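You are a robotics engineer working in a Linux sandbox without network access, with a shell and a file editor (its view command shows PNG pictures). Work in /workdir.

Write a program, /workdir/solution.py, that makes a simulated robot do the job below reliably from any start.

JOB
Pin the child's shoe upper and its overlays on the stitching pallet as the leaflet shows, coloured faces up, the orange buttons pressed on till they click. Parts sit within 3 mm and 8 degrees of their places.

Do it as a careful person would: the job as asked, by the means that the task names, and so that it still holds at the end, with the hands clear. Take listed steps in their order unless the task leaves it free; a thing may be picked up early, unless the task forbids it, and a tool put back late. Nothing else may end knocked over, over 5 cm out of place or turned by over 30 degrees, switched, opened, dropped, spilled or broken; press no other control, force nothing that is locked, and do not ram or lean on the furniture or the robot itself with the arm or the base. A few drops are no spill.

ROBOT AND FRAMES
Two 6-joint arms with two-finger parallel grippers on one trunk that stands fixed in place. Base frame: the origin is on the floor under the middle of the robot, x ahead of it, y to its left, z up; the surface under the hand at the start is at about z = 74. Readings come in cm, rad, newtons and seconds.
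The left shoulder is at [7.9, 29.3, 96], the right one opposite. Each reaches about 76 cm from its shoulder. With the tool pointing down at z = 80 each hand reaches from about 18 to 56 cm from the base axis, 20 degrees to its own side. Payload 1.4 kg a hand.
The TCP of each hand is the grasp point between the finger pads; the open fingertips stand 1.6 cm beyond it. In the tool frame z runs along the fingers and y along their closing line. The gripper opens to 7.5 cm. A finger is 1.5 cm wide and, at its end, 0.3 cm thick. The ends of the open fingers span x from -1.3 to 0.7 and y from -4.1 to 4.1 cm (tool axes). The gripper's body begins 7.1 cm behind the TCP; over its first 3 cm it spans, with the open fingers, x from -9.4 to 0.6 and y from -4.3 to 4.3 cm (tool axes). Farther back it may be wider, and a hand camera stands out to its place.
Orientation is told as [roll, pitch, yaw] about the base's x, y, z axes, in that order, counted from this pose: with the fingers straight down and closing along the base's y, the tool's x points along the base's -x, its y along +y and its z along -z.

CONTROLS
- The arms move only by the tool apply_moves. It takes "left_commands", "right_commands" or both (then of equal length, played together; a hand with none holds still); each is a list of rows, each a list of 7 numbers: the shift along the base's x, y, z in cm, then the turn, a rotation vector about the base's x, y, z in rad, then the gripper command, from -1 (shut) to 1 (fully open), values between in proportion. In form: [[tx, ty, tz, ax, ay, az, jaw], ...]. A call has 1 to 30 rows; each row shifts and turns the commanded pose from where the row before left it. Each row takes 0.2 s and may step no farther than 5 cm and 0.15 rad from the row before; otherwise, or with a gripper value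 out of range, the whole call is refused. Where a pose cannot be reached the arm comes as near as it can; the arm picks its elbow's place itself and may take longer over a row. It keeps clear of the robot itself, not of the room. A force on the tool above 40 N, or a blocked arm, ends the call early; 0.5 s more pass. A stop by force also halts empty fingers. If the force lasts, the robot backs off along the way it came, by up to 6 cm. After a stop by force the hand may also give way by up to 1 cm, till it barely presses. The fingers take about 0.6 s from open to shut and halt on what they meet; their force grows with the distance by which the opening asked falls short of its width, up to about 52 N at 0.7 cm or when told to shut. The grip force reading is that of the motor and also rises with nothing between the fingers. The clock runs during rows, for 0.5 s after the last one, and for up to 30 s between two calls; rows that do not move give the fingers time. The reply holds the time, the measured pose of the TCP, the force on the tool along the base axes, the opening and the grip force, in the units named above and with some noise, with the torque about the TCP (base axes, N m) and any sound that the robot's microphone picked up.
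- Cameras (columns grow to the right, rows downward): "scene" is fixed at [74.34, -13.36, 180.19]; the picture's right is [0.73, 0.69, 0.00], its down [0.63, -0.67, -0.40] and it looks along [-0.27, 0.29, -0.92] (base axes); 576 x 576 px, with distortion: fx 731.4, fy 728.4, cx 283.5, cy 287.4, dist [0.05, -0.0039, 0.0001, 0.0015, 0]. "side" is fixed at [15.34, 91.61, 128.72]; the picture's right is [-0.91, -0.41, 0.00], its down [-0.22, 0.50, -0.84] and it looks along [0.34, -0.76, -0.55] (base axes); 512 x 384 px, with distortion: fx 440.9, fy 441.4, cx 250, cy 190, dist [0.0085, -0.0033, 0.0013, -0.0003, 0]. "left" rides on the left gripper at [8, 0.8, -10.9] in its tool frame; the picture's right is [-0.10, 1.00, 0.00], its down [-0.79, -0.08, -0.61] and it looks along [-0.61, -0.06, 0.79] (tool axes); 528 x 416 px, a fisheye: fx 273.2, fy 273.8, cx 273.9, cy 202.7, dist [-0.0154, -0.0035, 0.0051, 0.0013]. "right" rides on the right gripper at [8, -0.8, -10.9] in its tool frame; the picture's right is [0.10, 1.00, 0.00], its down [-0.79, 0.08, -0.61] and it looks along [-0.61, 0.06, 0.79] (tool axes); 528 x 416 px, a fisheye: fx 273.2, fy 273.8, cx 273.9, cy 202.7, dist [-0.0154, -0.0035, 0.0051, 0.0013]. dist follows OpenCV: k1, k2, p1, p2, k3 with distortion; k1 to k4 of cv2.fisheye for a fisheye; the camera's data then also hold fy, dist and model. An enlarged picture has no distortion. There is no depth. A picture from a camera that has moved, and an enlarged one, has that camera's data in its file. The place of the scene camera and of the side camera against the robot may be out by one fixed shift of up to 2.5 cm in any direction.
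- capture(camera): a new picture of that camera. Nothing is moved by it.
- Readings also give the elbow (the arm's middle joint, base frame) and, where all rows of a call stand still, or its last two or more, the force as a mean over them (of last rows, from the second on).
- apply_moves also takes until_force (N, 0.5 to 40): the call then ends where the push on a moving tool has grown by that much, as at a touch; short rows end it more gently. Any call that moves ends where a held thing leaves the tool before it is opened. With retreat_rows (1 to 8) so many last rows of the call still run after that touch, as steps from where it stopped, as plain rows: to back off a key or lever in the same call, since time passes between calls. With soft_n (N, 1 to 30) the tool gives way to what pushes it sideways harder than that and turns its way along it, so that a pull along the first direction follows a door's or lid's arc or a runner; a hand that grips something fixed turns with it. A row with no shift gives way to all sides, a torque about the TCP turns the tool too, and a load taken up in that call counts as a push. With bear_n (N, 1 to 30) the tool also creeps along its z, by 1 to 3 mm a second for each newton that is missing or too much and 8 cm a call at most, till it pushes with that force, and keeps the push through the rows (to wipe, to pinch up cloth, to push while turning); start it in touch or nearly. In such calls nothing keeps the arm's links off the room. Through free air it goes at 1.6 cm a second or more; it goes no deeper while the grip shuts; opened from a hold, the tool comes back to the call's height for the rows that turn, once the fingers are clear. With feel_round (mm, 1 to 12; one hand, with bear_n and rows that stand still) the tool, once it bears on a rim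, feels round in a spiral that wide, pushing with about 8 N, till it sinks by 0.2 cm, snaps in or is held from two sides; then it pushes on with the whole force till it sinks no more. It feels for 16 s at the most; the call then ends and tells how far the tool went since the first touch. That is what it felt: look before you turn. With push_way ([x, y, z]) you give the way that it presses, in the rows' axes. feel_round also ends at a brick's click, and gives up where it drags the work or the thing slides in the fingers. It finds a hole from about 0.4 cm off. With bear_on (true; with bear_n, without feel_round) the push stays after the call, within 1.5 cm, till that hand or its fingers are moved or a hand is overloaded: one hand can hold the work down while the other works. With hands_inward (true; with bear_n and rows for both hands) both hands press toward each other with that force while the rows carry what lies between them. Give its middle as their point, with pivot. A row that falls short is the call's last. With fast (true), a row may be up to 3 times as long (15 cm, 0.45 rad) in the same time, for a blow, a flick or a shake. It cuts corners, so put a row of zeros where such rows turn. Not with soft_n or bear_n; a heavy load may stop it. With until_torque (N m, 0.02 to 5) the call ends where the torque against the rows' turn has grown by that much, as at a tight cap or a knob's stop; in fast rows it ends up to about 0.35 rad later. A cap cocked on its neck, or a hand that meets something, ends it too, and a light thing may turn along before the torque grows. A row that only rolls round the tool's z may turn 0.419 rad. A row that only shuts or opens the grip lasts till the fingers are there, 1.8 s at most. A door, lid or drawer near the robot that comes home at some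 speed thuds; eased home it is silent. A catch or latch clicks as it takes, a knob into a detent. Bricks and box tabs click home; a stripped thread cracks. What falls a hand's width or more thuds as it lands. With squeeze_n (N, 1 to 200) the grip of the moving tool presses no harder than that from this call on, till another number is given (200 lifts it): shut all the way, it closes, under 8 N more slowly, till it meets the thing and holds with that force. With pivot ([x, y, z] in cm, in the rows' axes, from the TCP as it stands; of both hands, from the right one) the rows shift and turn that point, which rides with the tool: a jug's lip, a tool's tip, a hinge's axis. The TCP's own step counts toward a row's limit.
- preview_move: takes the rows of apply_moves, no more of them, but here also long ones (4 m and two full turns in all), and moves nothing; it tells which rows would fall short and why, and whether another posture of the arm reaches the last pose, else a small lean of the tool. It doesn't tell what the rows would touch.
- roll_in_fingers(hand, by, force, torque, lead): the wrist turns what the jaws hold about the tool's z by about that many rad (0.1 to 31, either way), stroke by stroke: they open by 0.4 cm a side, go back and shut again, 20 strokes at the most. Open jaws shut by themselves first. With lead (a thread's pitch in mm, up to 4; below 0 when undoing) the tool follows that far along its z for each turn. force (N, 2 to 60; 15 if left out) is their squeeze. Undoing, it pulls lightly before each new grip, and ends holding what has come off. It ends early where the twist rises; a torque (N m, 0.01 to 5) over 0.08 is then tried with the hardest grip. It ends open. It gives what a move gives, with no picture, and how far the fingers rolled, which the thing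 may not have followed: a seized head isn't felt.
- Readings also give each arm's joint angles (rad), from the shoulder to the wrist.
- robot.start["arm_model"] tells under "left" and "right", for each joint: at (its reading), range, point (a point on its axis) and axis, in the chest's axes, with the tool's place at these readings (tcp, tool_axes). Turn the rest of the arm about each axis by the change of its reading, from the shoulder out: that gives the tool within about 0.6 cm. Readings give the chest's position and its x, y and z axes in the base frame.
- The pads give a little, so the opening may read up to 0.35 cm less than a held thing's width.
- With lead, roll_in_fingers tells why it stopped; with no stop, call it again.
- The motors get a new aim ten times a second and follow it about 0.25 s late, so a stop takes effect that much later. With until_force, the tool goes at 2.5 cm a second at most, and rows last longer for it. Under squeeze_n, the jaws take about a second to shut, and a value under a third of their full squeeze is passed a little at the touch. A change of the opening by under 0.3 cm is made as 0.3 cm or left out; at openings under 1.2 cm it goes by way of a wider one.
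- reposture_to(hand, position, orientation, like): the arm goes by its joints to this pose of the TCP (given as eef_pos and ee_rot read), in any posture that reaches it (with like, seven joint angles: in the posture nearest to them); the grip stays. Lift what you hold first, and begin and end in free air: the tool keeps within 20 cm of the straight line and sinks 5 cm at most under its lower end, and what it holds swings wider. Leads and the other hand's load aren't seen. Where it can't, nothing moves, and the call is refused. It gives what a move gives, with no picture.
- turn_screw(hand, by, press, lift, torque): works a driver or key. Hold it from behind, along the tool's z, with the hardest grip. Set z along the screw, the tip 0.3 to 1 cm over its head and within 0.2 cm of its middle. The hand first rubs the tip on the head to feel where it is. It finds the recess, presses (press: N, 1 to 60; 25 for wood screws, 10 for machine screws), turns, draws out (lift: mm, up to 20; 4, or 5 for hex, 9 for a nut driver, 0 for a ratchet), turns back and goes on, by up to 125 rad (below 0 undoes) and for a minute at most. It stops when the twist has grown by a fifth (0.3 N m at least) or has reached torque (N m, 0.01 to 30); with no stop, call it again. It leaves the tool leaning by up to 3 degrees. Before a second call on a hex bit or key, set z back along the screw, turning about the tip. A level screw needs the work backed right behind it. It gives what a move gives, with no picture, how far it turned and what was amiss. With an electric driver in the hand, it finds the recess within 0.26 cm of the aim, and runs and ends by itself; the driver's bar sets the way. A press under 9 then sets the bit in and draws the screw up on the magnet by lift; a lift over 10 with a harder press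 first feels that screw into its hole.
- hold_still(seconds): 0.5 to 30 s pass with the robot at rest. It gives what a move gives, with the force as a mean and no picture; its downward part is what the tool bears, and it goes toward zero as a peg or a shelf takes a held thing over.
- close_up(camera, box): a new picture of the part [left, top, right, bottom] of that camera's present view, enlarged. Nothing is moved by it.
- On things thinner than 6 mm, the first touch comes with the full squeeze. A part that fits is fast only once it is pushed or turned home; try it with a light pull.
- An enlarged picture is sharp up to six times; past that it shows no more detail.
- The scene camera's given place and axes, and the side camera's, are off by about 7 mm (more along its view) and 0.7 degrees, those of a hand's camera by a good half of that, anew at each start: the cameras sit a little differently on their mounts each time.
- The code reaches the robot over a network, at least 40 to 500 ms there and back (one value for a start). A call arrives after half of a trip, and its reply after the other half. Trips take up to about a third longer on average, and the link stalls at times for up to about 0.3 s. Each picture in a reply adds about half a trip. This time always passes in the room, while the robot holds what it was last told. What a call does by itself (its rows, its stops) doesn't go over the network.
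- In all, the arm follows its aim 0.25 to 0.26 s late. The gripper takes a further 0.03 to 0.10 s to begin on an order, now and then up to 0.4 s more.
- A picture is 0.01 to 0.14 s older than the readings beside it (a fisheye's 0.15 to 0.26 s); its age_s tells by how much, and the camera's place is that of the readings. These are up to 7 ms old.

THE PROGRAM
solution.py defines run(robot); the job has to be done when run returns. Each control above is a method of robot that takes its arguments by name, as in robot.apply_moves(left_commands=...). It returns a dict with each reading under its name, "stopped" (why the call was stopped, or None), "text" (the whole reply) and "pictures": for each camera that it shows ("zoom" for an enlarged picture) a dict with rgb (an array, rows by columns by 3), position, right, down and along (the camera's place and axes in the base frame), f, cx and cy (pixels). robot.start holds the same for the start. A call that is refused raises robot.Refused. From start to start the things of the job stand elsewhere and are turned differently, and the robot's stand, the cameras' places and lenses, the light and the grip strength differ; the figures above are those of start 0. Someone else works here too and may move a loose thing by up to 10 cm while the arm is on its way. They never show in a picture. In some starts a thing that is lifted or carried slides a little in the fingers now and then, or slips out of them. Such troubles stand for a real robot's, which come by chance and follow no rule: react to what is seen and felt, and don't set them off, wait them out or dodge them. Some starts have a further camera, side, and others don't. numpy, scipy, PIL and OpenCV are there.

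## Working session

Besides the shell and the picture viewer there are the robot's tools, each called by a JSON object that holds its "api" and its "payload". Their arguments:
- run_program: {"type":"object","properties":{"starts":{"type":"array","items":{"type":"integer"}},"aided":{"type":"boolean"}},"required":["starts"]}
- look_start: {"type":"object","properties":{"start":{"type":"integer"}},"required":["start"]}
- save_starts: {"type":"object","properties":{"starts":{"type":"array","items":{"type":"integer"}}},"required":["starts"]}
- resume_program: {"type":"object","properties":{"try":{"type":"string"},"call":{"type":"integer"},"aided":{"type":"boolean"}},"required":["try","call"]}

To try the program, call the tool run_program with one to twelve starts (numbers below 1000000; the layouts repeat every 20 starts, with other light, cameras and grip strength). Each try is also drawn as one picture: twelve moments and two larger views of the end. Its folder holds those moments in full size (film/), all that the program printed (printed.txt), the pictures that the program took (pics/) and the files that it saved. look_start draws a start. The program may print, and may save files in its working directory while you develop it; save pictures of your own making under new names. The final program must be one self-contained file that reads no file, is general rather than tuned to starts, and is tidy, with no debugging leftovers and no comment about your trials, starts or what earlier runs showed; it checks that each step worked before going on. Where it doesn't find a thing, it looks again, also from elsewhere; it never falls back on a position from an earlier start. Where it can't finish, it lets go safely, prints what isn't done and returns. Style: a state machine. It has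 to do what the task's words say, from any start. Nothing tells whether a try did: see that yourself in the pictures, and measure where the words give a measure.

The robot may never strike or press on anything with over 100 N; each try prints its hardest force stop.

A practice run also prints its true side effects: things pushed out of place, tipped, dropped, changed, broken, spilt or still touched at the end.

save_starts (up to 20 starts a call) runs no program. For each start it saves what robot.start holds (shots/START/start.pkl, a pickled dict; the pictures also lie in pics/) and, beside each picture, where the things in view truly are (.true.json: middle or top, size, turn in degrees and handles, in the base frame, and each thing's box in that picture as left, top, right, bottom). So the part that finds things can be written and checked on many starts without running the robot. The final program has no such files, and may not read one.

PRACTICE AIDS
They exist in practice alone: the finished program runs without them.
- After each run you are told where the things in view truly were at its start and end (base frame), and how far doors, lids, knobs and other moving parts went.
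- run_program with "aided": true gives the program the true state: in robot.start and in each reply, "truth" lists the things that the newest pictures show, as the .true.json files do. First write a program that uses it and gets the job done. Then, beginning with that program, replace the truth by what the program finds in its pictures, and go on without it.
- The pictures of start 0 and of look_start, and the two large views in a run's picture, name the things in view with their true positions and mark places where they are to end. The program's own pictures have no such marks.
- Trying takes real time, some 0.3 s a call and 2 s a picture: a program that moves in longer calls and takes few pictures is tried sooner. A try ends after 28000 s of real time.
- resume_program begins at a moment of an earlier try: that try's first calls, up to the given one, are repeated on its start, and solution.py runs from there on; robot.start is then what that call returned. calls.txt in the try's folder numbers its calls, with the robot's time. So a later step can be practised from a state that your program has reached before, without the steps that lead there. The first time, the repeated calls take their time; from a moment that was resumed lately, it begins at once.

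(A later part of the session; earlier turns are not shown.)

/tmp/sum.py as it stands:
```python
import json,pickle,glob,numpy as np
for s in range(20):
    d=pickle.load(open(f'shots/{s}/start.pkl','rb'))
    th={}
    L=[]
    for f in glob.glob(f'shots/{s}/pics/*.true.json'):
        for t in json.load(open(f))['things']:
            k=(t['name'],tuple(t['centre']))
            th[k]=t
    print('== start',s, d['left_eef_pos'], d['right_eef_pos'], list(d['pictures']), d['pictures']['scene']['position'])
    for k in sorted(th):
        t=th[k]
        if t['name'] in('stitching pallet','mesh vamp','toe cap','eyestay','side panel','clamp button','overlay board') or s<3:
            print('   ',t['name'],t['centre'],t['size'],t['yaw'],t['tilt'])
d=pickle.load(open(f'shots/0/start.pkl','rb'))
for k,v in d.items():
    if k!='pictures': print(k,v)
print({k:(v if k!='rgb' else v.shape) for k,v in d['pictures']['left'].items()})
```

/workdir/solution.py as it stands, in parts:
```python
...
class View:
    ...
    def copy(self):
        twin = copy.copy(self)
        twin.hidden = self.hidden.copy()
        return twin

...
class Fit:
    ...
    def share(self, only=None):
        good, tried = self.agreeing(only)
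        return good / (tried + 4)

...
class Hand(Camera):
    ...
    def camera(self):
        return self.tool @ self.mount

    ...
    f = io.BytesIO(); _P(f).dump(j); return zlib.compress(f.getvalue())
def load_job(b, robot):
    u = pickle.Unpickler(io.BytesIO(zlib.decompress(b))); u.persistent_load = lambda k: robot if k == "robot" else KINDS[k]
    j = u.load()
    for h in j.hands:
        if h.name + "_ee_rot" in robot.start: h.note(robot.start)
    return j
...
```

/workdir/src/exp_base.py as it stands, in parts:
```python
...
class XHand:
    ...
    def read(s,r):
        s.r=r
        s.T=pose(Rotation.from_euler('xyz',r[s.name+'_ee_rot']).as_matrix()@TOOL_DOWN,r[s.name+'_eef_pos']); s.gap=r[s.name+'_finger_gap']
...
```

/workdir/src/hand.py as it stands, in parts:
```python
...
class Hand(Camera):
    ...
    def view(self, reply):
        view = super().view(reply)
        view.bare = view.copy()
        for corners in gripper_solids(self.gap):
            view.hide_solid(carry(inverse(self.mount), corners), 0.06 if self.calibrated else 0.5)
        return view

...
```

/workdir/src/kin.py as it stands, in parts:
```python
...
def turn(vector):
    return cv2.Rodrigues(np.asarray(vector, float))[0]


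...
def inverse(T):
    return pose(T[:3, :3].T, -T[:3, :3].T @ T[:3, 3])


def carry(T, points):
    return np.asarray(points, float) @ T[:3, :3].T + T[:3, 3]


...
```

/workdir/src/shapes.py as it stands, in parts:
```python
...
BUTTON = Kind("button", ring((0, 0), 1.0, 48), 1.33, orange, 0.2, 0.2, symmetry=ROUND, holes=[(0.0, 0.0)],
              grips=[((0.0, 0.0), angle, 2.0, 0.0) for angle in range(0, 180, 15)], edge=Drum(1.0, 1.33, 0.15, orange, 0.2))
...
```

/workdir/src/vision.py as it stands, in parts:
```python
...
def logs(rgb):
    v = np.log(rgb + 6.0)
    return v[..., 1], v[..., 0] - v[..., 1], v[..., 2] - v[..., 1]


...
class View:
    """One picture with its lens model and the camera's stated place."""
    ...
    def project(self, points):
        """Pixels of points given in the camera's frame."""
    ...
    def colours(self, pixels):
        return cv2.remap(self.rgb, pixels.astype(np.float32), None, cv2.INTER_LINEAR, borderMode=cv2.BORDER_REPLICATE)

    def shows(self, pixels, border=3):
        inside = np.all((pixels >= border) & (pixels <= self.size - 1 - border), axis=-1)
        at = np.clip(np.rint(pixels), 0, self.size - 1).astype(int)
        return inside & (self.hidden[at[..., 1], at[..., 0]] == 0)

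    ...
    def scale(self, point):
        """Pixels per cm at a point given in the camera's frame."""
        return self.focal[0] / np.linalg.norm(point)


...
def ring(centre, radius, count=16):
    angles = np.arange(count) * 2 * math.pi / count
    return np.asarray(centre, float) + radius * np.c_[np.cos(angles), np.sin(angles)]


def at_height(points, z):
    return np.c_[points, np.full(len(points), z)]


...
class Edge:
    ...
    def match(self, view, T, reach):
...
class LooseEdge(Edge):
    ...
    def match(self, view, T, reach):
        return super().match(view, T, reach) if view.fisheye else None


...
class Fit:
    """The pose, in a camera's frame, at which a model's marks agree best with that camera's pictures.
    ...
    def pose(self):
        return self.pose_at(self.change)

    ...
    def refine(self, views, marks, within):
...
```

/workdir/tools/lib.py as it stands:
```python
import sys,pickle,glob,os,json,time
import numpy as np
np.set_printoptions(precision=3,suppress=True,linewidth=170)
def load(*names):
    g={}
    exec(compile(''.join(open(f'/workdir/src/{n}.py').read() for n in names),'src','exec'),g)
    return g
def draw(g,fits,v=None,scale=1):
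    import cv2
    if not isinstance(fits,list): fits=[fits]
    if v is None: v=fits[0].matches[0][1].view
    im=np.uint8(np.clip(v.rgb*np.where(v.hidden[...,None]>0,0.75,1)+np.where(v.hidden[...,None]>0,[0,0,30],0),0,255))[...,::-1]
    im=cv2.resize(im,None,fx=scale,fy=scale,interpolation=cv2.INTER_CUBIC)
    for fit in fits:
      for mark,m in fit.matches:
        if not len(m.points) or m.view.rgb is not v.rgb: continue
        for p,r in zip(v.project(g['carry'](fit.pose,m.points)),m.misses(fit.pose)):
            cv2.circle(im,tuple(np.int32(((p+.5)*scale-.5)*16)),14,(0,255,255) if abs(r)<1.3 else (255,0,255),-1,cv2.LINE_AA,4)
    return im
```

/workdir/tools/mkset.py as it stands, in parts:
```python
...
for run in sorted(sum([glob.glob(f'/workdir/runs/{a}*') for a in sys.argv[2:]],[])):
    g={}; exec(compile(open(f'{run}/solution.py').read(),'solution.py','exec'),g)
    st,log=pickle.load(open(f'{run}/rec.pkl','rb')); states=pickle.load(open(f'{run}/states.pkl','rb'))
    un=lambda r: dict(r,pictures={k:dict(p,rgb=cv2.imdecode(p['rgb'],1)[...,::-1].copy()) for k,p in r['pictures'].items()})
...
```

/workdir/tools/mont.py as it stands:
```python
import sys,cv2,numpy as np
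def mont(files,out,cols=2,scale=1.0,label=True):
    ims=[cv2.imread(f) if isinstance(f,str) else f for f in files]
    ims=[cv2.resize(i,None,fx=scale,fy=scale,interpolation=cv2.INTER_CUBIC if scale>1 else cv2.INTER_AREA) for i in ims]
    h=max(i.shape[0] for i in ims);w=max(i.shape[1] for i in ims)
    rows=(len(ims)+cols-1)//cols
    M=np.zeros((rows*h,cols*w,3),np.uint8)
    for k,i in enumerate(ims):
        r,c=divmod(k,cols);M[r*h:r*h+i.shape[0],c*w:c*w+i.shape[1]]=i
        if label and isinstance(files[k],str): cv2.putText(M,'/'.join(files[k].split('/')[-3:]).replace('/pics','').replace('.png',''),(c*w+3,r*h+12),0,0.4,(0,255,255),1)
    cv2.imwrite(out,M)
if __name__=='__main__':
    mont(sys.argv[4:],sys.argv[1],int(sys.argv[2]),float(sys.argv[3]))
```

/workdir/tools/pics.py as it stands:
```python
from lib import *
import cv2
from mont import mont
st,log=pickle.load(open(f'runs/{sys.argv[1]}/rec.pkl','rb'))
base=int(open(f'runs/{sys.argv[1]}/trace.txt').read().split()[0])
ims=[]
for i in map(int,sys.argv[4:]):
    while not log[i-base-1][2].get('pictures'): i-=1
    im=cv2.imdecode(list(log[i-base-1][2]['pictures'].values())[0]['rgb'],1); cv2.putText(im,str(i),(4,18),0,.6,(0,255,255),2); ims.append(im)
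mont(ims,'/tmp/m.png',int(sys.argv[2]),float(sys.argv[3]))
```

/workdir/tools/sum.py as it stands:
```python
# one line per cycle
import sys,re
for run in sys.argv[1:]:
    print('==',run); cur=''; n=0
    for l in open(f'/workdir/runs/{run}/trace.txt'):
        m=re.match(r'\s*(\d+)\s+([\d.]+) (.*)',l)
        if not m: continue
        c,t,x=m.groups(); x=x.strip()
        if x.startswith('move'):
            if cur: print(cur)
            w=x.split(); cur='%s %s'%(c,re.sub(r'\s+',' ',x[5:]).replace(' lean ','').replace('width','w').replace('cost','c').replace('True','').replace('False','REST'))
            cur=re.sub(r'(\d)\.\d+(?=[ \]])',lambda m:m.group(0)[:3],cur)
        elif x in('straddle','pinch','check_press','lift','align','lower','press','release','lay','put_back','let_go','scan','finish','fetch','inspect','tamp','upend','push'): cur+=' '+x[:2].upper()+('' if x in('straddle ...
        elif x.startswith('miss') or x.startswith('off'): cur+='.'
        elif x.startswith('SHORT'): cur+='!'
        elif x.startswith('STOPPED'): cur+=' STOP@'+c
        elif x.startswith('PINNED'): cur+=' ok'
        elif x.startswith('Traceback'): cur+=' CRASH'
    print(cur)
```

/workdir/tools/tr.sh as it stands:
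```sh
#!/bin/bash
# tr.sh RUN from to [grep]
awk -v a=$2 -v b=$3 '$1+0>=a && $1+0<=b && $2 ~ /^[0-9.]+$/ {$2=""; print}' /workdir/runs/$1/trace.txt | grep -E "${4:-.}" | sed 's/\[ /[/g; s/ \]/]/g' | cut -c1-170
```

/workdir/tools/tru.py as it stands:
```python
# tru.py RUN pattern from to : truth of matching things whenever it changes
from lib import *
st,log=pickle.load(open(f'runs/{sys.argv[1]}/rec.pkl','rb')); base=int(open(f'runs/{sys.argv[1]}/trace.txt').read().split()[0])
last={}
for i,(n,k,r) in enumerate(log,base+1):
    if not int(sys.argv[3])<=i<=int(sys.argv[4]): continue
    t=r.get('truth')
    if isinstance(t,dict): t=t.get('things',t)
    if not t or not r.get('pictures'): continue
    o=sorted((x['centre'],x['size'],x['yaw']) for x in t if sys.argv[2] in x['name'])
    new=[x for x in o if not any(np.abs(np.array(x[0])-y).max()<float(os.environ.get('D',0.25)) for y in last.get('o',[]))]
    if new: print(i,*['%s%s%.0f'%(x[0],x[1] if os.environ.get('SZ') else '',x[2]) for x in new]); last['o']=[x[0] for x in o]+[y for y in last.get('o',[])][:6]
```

View /workdir/start0/pics/000_scene.png

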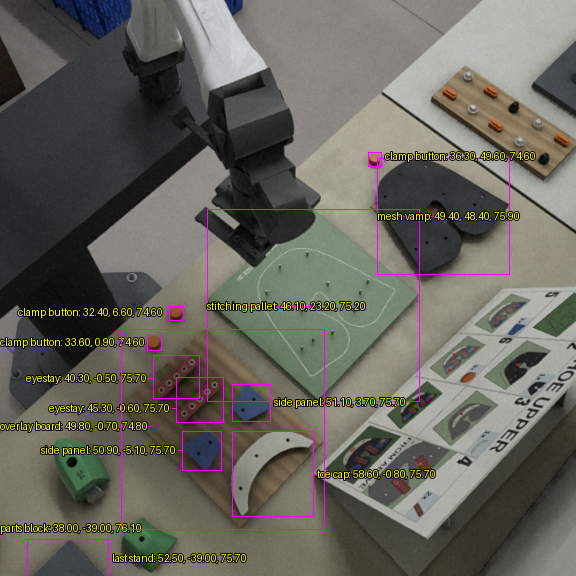

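```bash
cd /workdir && python3 tools/pics.py 013_start114 4 0.7 537 567 579 593 591 592 597 601; python3 tools/tru.py 013_start114 button 500 700 | head -30
```

```text
501 [26.0, 5.0, 74.6]34 [26.7, 30.0, 74.6]4 [32.5, 11.8, 74.6]67
515 [26.4, 30.2, 77.0]3
519 [41.1, 11.3, 79.8]107
524 [41.1, 11.5, 78.2]107
532 [41.0, 11.5, 77.4]107
536 [41.1, 11.5, 77.0]107
566 [40.8, 11.3, 77.1]136
571 [40.8, 11.6, 78.8]137
578 [31.4, 17.5, 78.0]4
589 [31.6, 17.7, 75.0]10
613 [31.9, 12.0, 77.2]67
621 [41.1, 11.9, 78.8]24
629 [41.1, 11.7, 77.9]24
637 [41.1, 11.7, 77.3]24
645 [41.1, 11.7, 76.6]24
661 [41.1, 11.7, 76.3]25
678 [26.3, 5.0, 74.7]34
686 [26.1, 5.5, 77.1]30
690 [53.0, 18.6, 79.1]14
695 [53.1, 19.2, 77.8]14
699 [52.5, 17.8, 78.9]14
```

View /tmp/m.png

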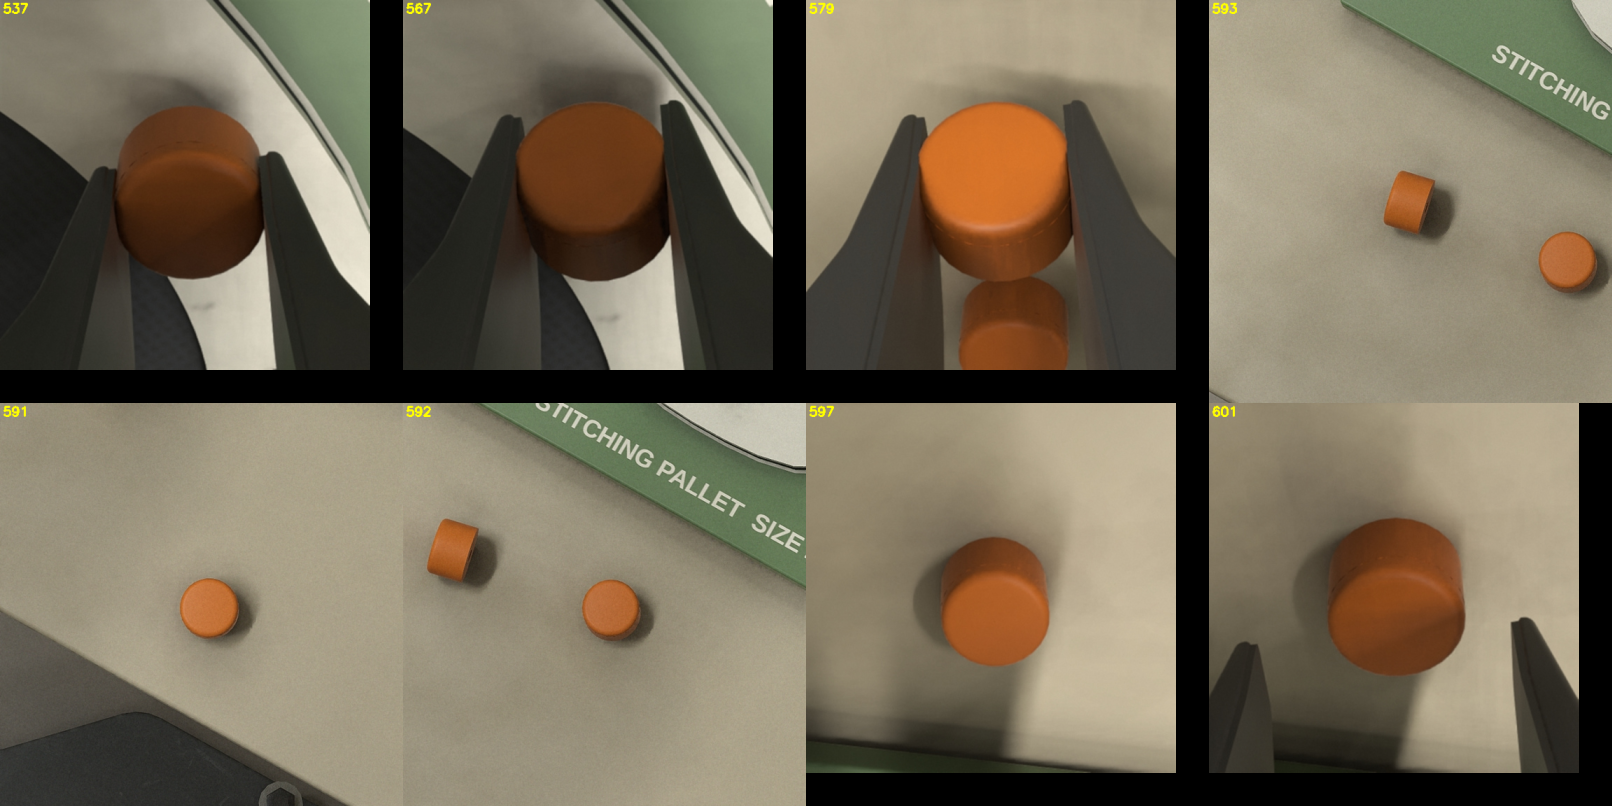

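```bash
cd /workdir && cat > tools/presses.py <<'E'
import sys,re,glob
for run in sorted(sum([glob.glob(f'/workdir/runs/{a}*') for a in sys.argv[1:]],[])):
    L=open(run+'/trace.txt').read().split('\n'); miss=[];cur=None
    for l in L:
        m=re.match(r'\s*(\d+)\s+([\d.]+) (.*)',l)
        if not m: continue
        c,t,x=m.groups(); x=x.strip()
        if x.startswith('move'): lean=x.split()[4] if 'button' in x else None
        if x.startswith('miss'): miss.append(x.split()[-1])
        if x=='press': cur=[c,'L'+str(lean),miss[-2],miss[-1],'|']; z0=None
        if x.startswith('pressed'):
            v=[float(a) for a in re.findall(r'-?\d+\.\d*',x)]
            z0=z0 or v[3]; cur.append('%+.2f/%.0f%s'%(v[3]-z0,(v[4]**2+v[5]**2+v[6]**2)**.5,'*' if 'True' in x else ''))
        if x.startswith('eased'): print(run[-3:],*cur)
E
python3 tools/presses.py 013_
```

```text
104 464 L0 1.59 0.89 | +0.00/4 -0.08/7 -0.22/13*
104 517 L10 1.44 0.83 | +0.00/3 -0.07/7 -0.21/9*
104 577 L20 1.62 1.1 | +0.00/4 -0.04/6 -0.09/8 -0.24/12*
106 386 L0 1.63 0.8 | +0.00/4 -0.14/6*
106 451 L10 1.63 0.83 | +0.00/5 -0.10/7 -0.24/10*
106 506 L28 1.63 0.89 | +0.00/5 -0.06/7 -0.21/11*
108 431 L0 1.45 0.96 | +0.00/2 -0.16/5*
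108 499 L20 1.6 0.8 | +0.00/3 -0.07/7 -0.18/10*
108 562 L20 1.87 0.73 | +0.00/5 -0.08/8 -0.19/9*
109 421 L0 1.63 0.89 | +0.00/4 -0.14/7*
109 480 L20 1.42 0.72 | +0.00/5 -0.05/8 -0.18/12*
109 537 L20 1.72 0.9 | +0.00/5 -0.06/7 -0.11/10 -0.26/12*
110 503 L0 1.62 0.99 | +0.00/5 -0.15/7*
110 588 L20 1.53 1.06 | +0.00/4 -0.05/8 -0.20/10*
110 665 L20 1.7 1.06 | +0.00/5 -0.08/8 -0.13/9 -0.27/11*
113 471 L20 1.58 1.08 | +0.00/5 -0.05/9 -0.11/10 -0.23/12*
113 532 L28 1.66 0.93 | +0.00/5 -0.07/8 -0.21/7*
113 599 L28 1.54 1.08 | +0.00/3 -0.06/6 -0.13/10 -0.18/12 -0.31/13*
114 537 L0 1.56 1.15 | +0.00/6 -0.06/9 -0.11/13 -0.17/16 -0.23/20 -0.28/22 -0.33/25 -0.45/29 -1.43/26 -1.48/29
114 646 L10 1.54 0.86 | +0.00/3 -0.07/7 -0.20/10*
114 1474 L0 1.72 0.8 | +0.00/5 -0.08/6 -0.20/8*
117 529 L10 1.71 0.93 | +0.00/6 -0.04/7 -0.16/9*
117 591 L28 1.5 1.1 | +0.00/3 -0.05/6 -0.08/9 -0.18/12*
117 847 L36 1.82 0.84 | +0.00/6 -0.06/8 -0.08/10 -0.20/11*
118 408 L0 1.64 0.95 | +0.00/5 -0.16/12*
118 483 L0 1.58 0.85 | +0.00/5 -0.12/7*
118 555 L10 1.77 0.74 | +0.00/6 -0.08/8 -0.18/11*
119 807 L10 1.71 0.8 | +0.00/5 -0.05/7 -0.07/9 -0.21/11*
119 871 L28 1.77 0.77 | +0.00/5 -0.06/7 -0.11/11 -0.20/14*
119 935 L28 1.62 1.09 | +0.00/2 -0.02/6 -0.07/9 -0.22/10*
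132 554 L10 1.53 0.76 | +0.00/3 -0.05/7 -0.18/9*
132 616 L20 1.67 1.02 | +0.00/3 -0.05/6 -0.10/10 -0.22/13*
132 675 L28 1.69 0.81 | +0.00/3 -0.06/7 -0.11/10 -0.17/11*
137 568 L20 1.68 0.78 | +0.00/4 -0.04/8 -0.14/11*
137 638 L28 1.71 0.76 | +0.00/5 -0.05/9 -0.09/11 -0.20/13*
137 934 L28 1.57 0.99 | +0.00/3 -0.06/4 -0.07/9 -0.09/11 -0.20/13*
```

```bash
cd /workdir && tools/tr.sh 013_start114 700 1800 "spot|move" | awk '{print}' | grep -E "\[3[0-4]\.[0-9]* +1[6-9]\." | head -40
```

```text
1147  spot button [33.05 18.28 75.13] 15 tilt 12 0.59
1495  spot button [33.02 18.6 74.91] 14 tilt 42 0.60
1563  spot button [33.08 17.91 75.46] 17 tilt 25 0.59
1608  spot button [33.15 17.8 75.06] 14 tilt 38 0.59
1636  spot button [32.98 19.18 74.36] 15 tilt 78 0.86
1636  move button left lean 20 width 2.0 cost 3.6 [32.88 18.99] -> [54.36 4.54] True
1640  spot button [34.26 19.08 73.75] 13 tilt 18 0.56
```

```bash
cd /workdir && python3 tools/pics.py 013_start114 4 0.7 1147 1495 1563 1608 1636 1639 1640 1641
```

```text
(no output)
```

View /tmp/m.png

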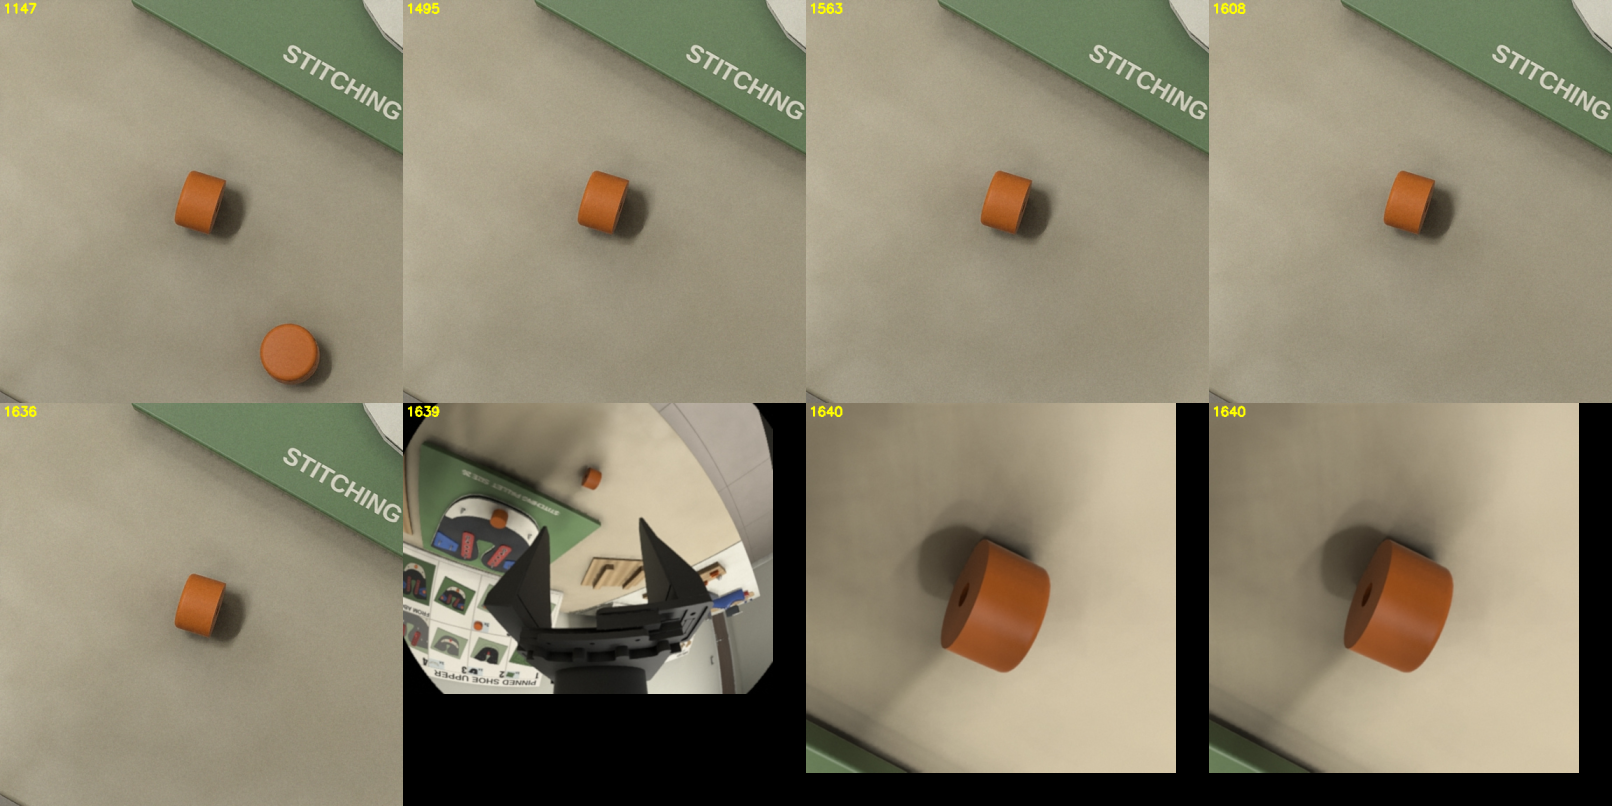

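```bash
cd /workdir && cat > tools/mkspot.py <<'E'
# collects button sightings (spot) from recorded runs
from lib import *
import cv2
out=[]
for run in sorted(sum([glob.glob(f'/workdir/runs/{a}*') for a in sys.argv[2:]],[])):
    g={}; exec(compile(open(f'{run}/solution.py').read(),'solution.py','exec'),g)
    st,log=pickle.load(open(f'{run}/rec.pkl','rb')); states=pickle.load(open(f'{run}/states.pkl','rb'))
    un=lambda r: dict(r,pictures={k:dict(p,rgb=cv2.imdecode(p['rgb'],1)[...,::-1].copy()) for k,p in r['pictures'].items()})
    class R:
        Refused=KeyError
        def __init__(s,i): s.i=i; s.start=un(log[i-1][2]) if i else un(st); s.wide=None
        def __getattr__(s,name):
            def call(**k):
                n,_,r=log[s.i]; s.i+=1
                assert n==name
                if n=='capture': s.wide=r
                return un(r)
            return call
    orig=g['Job'].recognise
    def rec(self,eye,wide,fit):
        guess,slack,ch=fit.guess,fit.slack,fit.change.copy()
        f,views=orig(self,eye,wide,fit)
        tr=[t['centre'] for t in r.wide.get('truth',[]) if 'button' in t['name']]; pal=[t for t in r.wide.get('truth',[]) if 'pallet' in t['name']]
        out.append(dict(name=run[14:17]+'_'+run[23:]+':%d'%r.i,eye=eye.name,camera=eye.camera,guess=guess,slack=slack,pics=[list(x['pictures'].values())[0] for x in (r.wide,log[r.i-1][2])],
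          hidden=[cv2.imencode('.png',v.hidden)[1] for v in views],old=(f.share(),eye.camera@f.pose),truth=tr,pal=pal,pallet=self.pallet,state=name))
        return f,views
    g['Job'].recognise=rec
    for n0,name,blob in states:
        if name not in('survey','reach','scan'): continue
        r=R(n0); job=g['load_job'](blob,r)
        if not job.todo or job.kind is not g['BUTTON']: continue
        try: getattr(job,name)()
        except Exception as e: print(run,n0,name,repr(e)[:60])
pickle.dump(out,open(sys.argv[1],'wb')); print(len(out))
E
(time python3 tools/mkspot.py /tmp/spot1.pkl 013_start114 013_start117 013_start137) 2>&1 | tail -8 & (time python3 tools/mkspot.py /tmp/spot2.pkl 013_start10 013_start110 013_start113 013_start118 013_start119 013_start132 012_) 2>&1 | tail -8; wait
```

```text
160

real	1m29.948s
user	1m25.315s
sys	0m2.740s
/workdir/runs/013_start114 1700 scan AssertionError()
/workdir/runs/013_start114 1750 survey AssertionError()
/workdir/runs/013_start114 1760 reach AssertionError()
120

real	2m6.596s
user	2m2.725s
sys	0m2.170s
```

```bash
cd /workdir && cat > tools/st.py <<'E'
from lib import *
import cv2
from mont import mont
g=load('kin','vision','shapes'); globals().update(g)
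S=pickle.load(open('/tmp/spot1.pkl','rb'))+pickle.load(open('/tmp/spot2.pkl','rb'))
def views_of(d):
    vs=[View(dict(p,rgb=cv2.imdecode(p['rgb'],1)[...,::-1].copy())) for p in d['pics']]
    for v,h in zip(vs,d['hidden']): v.hidden=cv2.imdecode(h,0)
    return vs
def label(d):
    p=d['old'][1][:3,3]; off=np.array(d['pal'][0]['centre'])-d['pallet'][:3,3] if d['pal'] else np.array([-1.5,-0.8,0]) if '114' in d['name'] else np.zeros(3)
    T=[t for t in d['truth'] if np.linalg.norm((p+off-t)[:2])<2.3]
    if not T: return 'none'
    return 'side' if abs(T[0][2]-75.0)<0.15 else 'up' if T[0][2]<74.9 else 'high'
M=np.array([0,0,-BUTTON.thick/2])
def face(view,T):
    eye=inverse(T)[:3,3]-M
    z=0 if eye[2]>0 else -BUTTON.thick
    c,a=(view.colours(view.project(carry(T,at_height(ring((0,0),r),z)))[None])[0] for r in (0.1,0.55))
    return np.degrees(math.asin(eye[2]/np.linalg.norm(eye))), c[:,0].mean()/a[:,0].min(), np.array(logs(a)).mean(axis=1)
if __name__=='__main__':
  R=[]
  for d in S:
    vs=views_of(d); mk=BUTTON.marks
    f=Fit(vs[:1],mk,d['guess'],d['slack'],0.7); f.refine(vs,mk,max(0.15,4/vs[0].scale(f.pose[:3,3])))
    f2=Fit(vs,mk,d['guess'],d['slack'],0.15); f=max(f,f2,key=Fit.share)
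    side=None
    if f.share()<0.85:
        mid=carry(f.pose,M); sl=np.array(d['slack'])
        starts=[d['guess']@pose(turn([0,0,k*math.pi/6]),M)@pose(turn([math.pi/2,0,0]))@pose(p=-M) for k in range(12)]
        fs=sorted((Fit(vs,mk,T,[sl[0],sl[2],sl[1],sl[3],0.3,sl[3]],0.5,M) for T in starts),key=Fit.share)
        side=fs[-1]; other=max((x for x in fs if x.pose[:3,2]@side.pose[:3,2]<0),key=Fit.share)
    best=max([x for x in (f,side) if x],key=Fit.share)
    P=d['camera']@best.pose
    R.append((d['name'],d['eye'],label(d),f.share(),side.share() if side else 0,other.share() if side else 0,face(vs[1],best.pose),P))
  pickle.dump(R,open('/tmp/st.pkl','wb'))
E
cat > /tmp/show.py <<'E'
import pickle,numpy as np
np.set_printoptions(precision=2,suppress=True)
R=pickle.load(open('/tmp/st.pkl','rb'))
for eye in('scene','hand'):
  E=[r for r in R if (r[1]=='scene')==(eye=='scene')]
  U=[r for r in E if r[2]=='up']
  print(eye,'upright n',len(U),'level share',np.percentile([r[3] for r in U],[0,2,5,50]),'side-level max',np.sort([r[4]-r[3] for r in U])[-4:],'hole',np.percentile([r[6][1] for r in U],[0,2,50]),'col',np.percentile([r[6][2] for r in U],[0,100],axis=0).ravel())
  for r in E:
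    if r[2]!='up' and max(r[3:5])>0.55 or r[2]=='up' and (r[3]<0.76 or r[4]>r[3]): print(r[0],r[2],'%.2f %.2f %.2f'%r[3:6],'ang %.0f hole %.2f'%r[6][:2],r[6][2][1:],r[7][:3,3].round(1),r[7][:3,2])
E
time PYTHONPATH=$PYTHONPATH:tools python3 tools/st.py; python3 /tmp/show.py
```

```text
scene upright n 130 level share [0.69 0.7  0.76 0.87] side-level max [-0.15 -0.1   0.1   0.19] hole [1.   1.   1.02] col [ 4.14 -0.15 -0.93  5.35  0.62  0.26]
013_114:593 side 0.41 0.87 0.66 ang -8 hole 1.85 [ 0.5  -0.59] [33.  19.2 74.4] [-0.2   0.98  0.  ]
013_114:664 none 0.72 0.85 0.74 ang 31 hole 1.00 [ 0.01 -0.08] [75.2 16.7 75.1] [-0.84 -0.53  0.  ]
013_114:751 none 0.62 0.62 0.60 ang 57 hole 1.02 [ 0.63 -0.73] [75.9 17.  75.6] [ 0.   -0.01  1.  ]
013_114:1147 side 0.42 0.88 0.66 ang -8 hole 1.86 [ 0.49 -0.6 ] [33.  19.2 74.4] [-0.2   0.98  0.01]
013_114:1494 side 0.61 0.95 0.65 ang -9 hole 1.00 [0.04 0.02] [33.  19.2 74.6] [-0.15  0.99  0.01]
013_114:1526 none 0.53 0.59 0.57 ang 13 hole 1.05 [ 0.64 -0.08] [49.6 14.5 74.9] [-0.27 -0.96  0.03]
013_114:1562 none 0.48 0.59 0.55 ang 14 hole 1.03 [ 0.65 -0.08] [50.1 14.8 75. ] [-0.28 -0.96  0.03]
013_114:1607 none 0.56 0.51 0.46 ang 73 hole 1.24 [ 0.47 -0.07] [50.5  9.5 75.1] [ 0.   -0.01  1.  ]
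013_114:1608 side 0.43 0.87 0.65 ang -8 hole 1.68 [ 0.48 -0.57] [33.  19.2 74.5] [-0.2   0.98  0.01]
013_114:1636 none 0.70 0.83 0.77 ang 31 hole 1.00 [ 0.02 -0.06] [75.2 16.7 75.1] [-0.85 -0.53  0.  ]
013_114:1645 none 0.56 0.51 0.47 ang 73 hole 1.26 [ 0.48 -0.08] [50.4  9.5 75.1] [ 0.   -0.01  1.  ]
013_114:1668 none 0.56 0.49 0.45 ang 74 hole 1.39 [ 0.48 -0.07] [50.4  9.5 75. ] [-0.   -0.01  1.  ]
013_114:1694 none 0.57 0.50 0.45 ang 73 hole 1.34 [ 0.47 -0.07] [50.4  9.5 75.1] [ 0.   -0.01  1.  ]
013_114:1740 none 0.58 0.51 0.48 ang 73 hole 1.13 [ 0.48 -0.07] [50.5  9.5 75. ] [-0. -0.  1.]
013_137:528 up 0.70 0.90 0.84 ang 6 hole 1.00 [-0.08  0.09] [39.5  9.7 74.8] [ 0.75 -0.66  0.01]
012_103:394 up 0.74 0.58 0.55 ang 71 hole 1.02 [ 0.43 -0.46] [43.3 39.6 73.8] [-0.03 -0.01  1.  ]
012_117:567 none 0.80 0.68 0.61 ang 83 hole 1.12 [ 0.02 -0.15] [60.3 12.7 75.4] [0. 0. 1.]
013_106:343 up 0.69 0.52 0.48 ang 83 hole 1.02 [ 0.5  -0.54] [59.9  7.6 75.1] [ 0.01 -0.    1.  ]
013_106:404 up 0.69 0.52 0.49 ang 83 hole 1.02 [ 0.5  -0.54] [59.9  7.6 75.1] [0.01 0.   1.  ]
013_106:471 up 0.69 0.52 0.50 ang 83 hole 1.02 [ 0.5  -0.54] [59.9  7.6 75.1] [0. 0. 1.]
013_108:389 none 0.73 0.90 0.86 ang 4 hole 1.00 [ 0.01 -0.02] [71.  31.1 74.7] [-0.98  0.19  0.  ]
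013_108:448 none 0.72 0.89 0.76 ang 3 hole 1.00 [ 0.04 -0.11] [71.1 31.2 74.7] [-0.98  0.2   0.01]
013_108:519 up 0.76 0.86 0.78 ang 9 hole 2.73 [-0.15  0.26] [54.2 40.8 74.6] [ 0.07 -1.    0.01]
013_110:461 none 0.65 0.56 0.55 ang 61 hole 1.22 [ 0.54 -0.69] [75.3 24.8 74.9] [ 0.   -0.01  1.  ]
013_110:520 none 0.95 0.00 0.00 ang 61 hole 1.00 [-0.03 -0.19] [75.2 24.7 75.2] [-0. -0.  1.]
013_110:545 none 0.95 0.00 0.00 ang 61 hole 1.00 [-0.03 -0.16] [75.2 24.7 75.2] [-0. -0.  1.]
013_110:607 none 0.64 0.57 0.55 ang 61 hole 1.27 [ 0.54 -0.69] [75.3 24.8 74.9] [ 0.   -0.01  1.  ]
013_132:516 up 0.74 0.65 0.64 ang 75 hole 1.02 [ 0.55 -0.56] [33.4 13.4 74.1] [-0.03 -0.01  1.  ]
hand upright n 72 level share [0.87 0.88 0.88 0.94] side-level max [-0.88 -0.88 -0.88 -0.87] hole [1.01 1.01 1.04] col [ 4.26  0.46 -0.99  5.07  0.65 -0.43]
013_114:1504 none 0.37 0.65 0.63 ang -3 hole 1.15 [ 0.6  -0.62] [43.8 61.4 74.7] [ 0.01  1.   -0.02]
013_114:1505 none 0.27 0.64 0.63 ang -3 hole 1.18 [ 0.59 -0.61] [43.8 61.4 74.8] [ 0.01  1.   -0.02]
013_114:1506 none 0.25 0.62 0.38 ang -2 hole 1.51 [ 0.52 -0.52] [42.6 60.  75.2] [ 0.01 -1.   -0.08]
013_114:1535 none 0.34 0.59 0.42 ang 3 hole 1.08 [ 0.67 -0.09] [50.6 14.5 78.4] [-0.08 -1.    0.01]
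013_114:1578 none 0.55 0.63 0.56 ang 9 hole 1.03 [ 0.66 -0.09] [49.1 16.2 78.3] [0.01 1.   0.02]
013_114:1622 none 0.57 0.82 0.80 ang 29 hole 2.55 [ 0.5  -0.09] [49.4 15.2 75.1] [-1.   -0.05  0.09]
013_114:1640 side 0.45 0.76 0.70 ang -19 hole 0.86 [ 0.44 -0.45] [32.9 19.  75. ] [-0.18  0.98  0.01]
013_114:1661 none 0.48 0.56 0.55 ang 9 hole 1.03 [ 0.71 -0.09] [48.3 14.4 77.8] [-0.19 -0.98  0.04]
013_114:1662 none 0.37 0.60 0.56 ang 2 hole 1.06 [ 0.65 -0.09] [48.9 14.3 79.3] [-0.07 -1.   -0.02]
013_114:1718 none 0.56 0.67 0.67 ang 30 hole 1.05 [ 0.69 -0.1 ] [50.8  8.5 72.5] [-1.   -0.03  0.08]
013_114:1720 none 0.39 0.66 0.54 ang 2 hole 1.08 [ 0.64 -0.09] [48.1 14.4 81.1] [-0.09 -1.   -0.03]
013_114:1734 none 0.19 0.56 0.41 ang -2 hole 1.06 [ 0.58 -0.57] [38.4 67.  75.5] [0.02 0.98 0.17]
real	2m44.133s
user	2m43.534s
sys	0m0.705s
```

```bash
cd /workdir && cat > /tmp/t1.py <<'E'
from st import *
R=pickle.load(open('/tmp/st.pkl','rb'))
out=[]
for d,r in zip(S,R):
    if r[2] not in('up','side'): continue
    T=inverse(d['camera'])@r[7]; v=views_of(d)[1]
    eye=inverse(T)[:3,3]-M; z=0 if eye[2]>0 else -BUTTON.thick
    c,a=(v.colours(v.project(carry(T,at_height(ring((0,0),q),z)))[None])[0][:,0] for q in (0.13,0.55))
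    if not v.shows(v.project(T[:3,3])): continue
    out.append((np.percentile(c,25)/np.median(a),r[0],r[1],r[2],r[6][0]))
for o in sorted(out)[:10]: print(o)
d=[d for d in S if d['name']=='013_114:1640'][0]; r=[r for r in R if r[0]=='013_114:1640'][0]; vs=views_of(d)
f=Fit(vs,BUTTON.marks,inverse(d['camera'])@r[7],ASK:=[0.7]*3+[0.035,0.3,0.035],0.2,M); print(f.share())
f2=Fit(vs,BUTTON.marks,inverse(d['camera'])@r[7],[0.7]*3+[0.3]*3,0.2,M); print(f2.share(),(d['camera']@f2.pose)[:3,2])
mont([draw(g,f,vs[1]),draw(g,f2,vs[1])],'/tmp/m.png',2,1.2)
E
PYTHONPATH=$PYTHONPATH:tools python3 /tmp/t1.py
```

```text
(np.float32(0.5886479), '013_114:1640', 'left', 'side', np.float64(-18.88088870964751))
(np.float32(0.809229), '013_114:1608', 'scene', 'side', np.float64(-8.489331173240295))
(np.float32(0.8096577), '013_114:1147', 'scene', 'side', np.float64(-8.367126880366945))
(np.float32(0.8273107), '013_114:593', 'scene', 'side', np.float64(-8.081318233400152))
(np.float32(0.8958417), '013_108:393', 'left', 'up', np.float64(69.31786805815113))
(np.float32(0.94612134), '013_137:769', 'right', 'up', np.float64(25.7332298814847))
(np.float32(0.9503319), '012_117:631', 'left', 'up', np.float64(44.877220537498694))
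(np.float32(0.96468055), '013_117:684', 'right', 'up', np.float64(28.511496765115137))
(np.float32(0.96882737), '012_105:390', 'left', 'up', np.float64(49.4900468073381))
(np.float32(0.9701467), '013_132:577', 'left', 'up', np.float64(50.80399908155536))
0.7674418604651163
0.7616279069767442 [-0.178  0.984  0.013]
```

View /tmp/m.png

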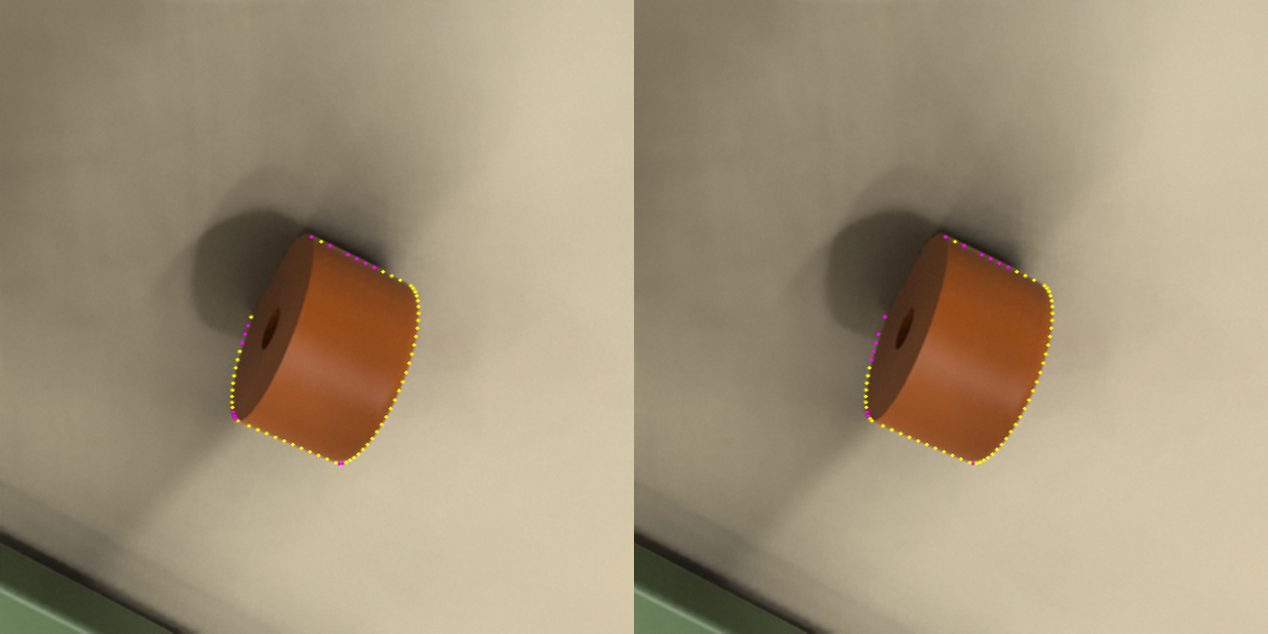

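```bash
cd /workdir && python3 tools/sum.py 013_start114 | sed -n 8,22p | cut -c1-200; tools/tr.sh 013_start114 686 760 "pallet|miss" | head -24
```

```text
432 side panel left28 w 4.2 c 5.1 [54.0 -3.8] -> [54.5 5.6]  ST. PI LI AL.... LO.. RE ok
493 button left0 w 2.0 c 1.7 [28.1 30.6] -> [42.5 12.4 ]  ST.. PI LI AL... LO.. PRE CHE. AL. PUT LAY LET
593 button left10 w 2.0 c 1.4 [33.9 12.4] -> [42.5 12.3]  ST. PI LI AL... LO.. PRE RE ok
665 button left0 w 2.0 c 2.0 [27.4 5.7] -> [54.5 19.8]  ST. PI LI AL...... PUT LAY LET
752 button left0 w 2.0 c 1.8 [38.9 28.9] -> [54.1 19.4 ]  ST.. PI LI AL.... LO.. AL..... LO.. AL... LO.. AL... LO.. AL.... LO.. AL.... LO.. PUT LAY LET
1148 button left0 w 2.0 c 2.0 [29.9 12.9] -> [54.6 19.8]  ST.. PI LI AL... LO.. AL.... LO.. AL...... LO.. AL..... LO.. AL... LO.. AL... LO.. PRE RE ok
1496 button left20 w 2.0 c 3.3 [43.7 59.8] -> [54.3 4.5] 
1500 button left36 w 2.0 c 7.6 [43.0 61.2 ] -> [54.3 4.5] 
1515 button left28 w 2.0 c 3.5 [56.5 9.6] -> [54.3 4.5] 
1530 button left28 w 2.0 c 3.5 [56.5 14.7] -> [54.3 4.5] 
1545 button left20 w 2.0 c 3.4 [34.1 59.8] -> [54.3 4.5] 
1549 button left36 w 2.0 c 7.0 [33.1 61.5] -> [54.3 4.5]  SCA
1574 button left28 w 2.0 c 3.7 [49.4 16.5] -> [54.3 4.5]  ST. LET
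1596 button left20 w 2.0 c 3.4 [49.9 15.3] -> [54.3 4.5]  SCA
1618 button left28 w 2.0 c 3.9 [50.1 17.4] -> [54.3 4.5]  ST LET
691  pallet [49.93 12.71 74.85] [(69, 71), (6, 8), (59, 79)] doubt 0.018 True
691  miss [0.63 -0.08] mean [0.63 -0.08] z 3.31 3.31
696  pallet [49.88 12.27 74.93] [(65, 66), (0, 2), (59, 72)] doubt 0.046 False
700  pallet [49.8 12.28 75.02] [(71, 73), (6, 12), (62, 82)] doubt 0.016 True
700  miss [1.42 -0.54] mean [1.42 -0.54] z 3.08 3.08
704  pallet [49.91 12.25 74.93] [(63, 66), (0, 2), (59, 72)] doubt 0.043 True
704  miss [0.04 -0.1] mean [0.04 -0.1] z 2.2 2.2
708  pallet [49.74 12.25 74.95] [(62, 64), (0, 2), (56, 68)] doubt 0.046 False
712  pallet [49.69 12.33 75.05] [(63, 66), (6, 10), (42, 62)] doubt 0.017 True
712  miss [-0.01 2.35] mean [-0.01 2.35] z 3.68 3.68
716  pallet [49.87 12.21 74.9] [(63, 66), (0, 2), (58, 72)] doubt 0.045 True
716  miss [-0.21 -0.15] mean [-0.21 -0.15] z 2.23 2.23
722  pallet [49.76 12.29 74.97] [(64, 65), (0, 2), (56, 69)] doubt 0.046 False
727  pallet [49.78 12.36 75.03] [(68, 68), (8, 14), (72, 81)] doubt 0.035 True
727  miss [-1.54 -1.26] mean [-1.54 -1.26] z 4.33 4.33
732  pallet [49.81 12.2 74.97] [(65, 67), (0, 2), (58, 72)] doubt 0.045 False
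739  pallet [49.93 12.29 74.47] [(36, 36), (0, 0), (23, 23)] doubt 0.286 False
750  scene pallet [49.41 11.76 76.55] 0.79
```

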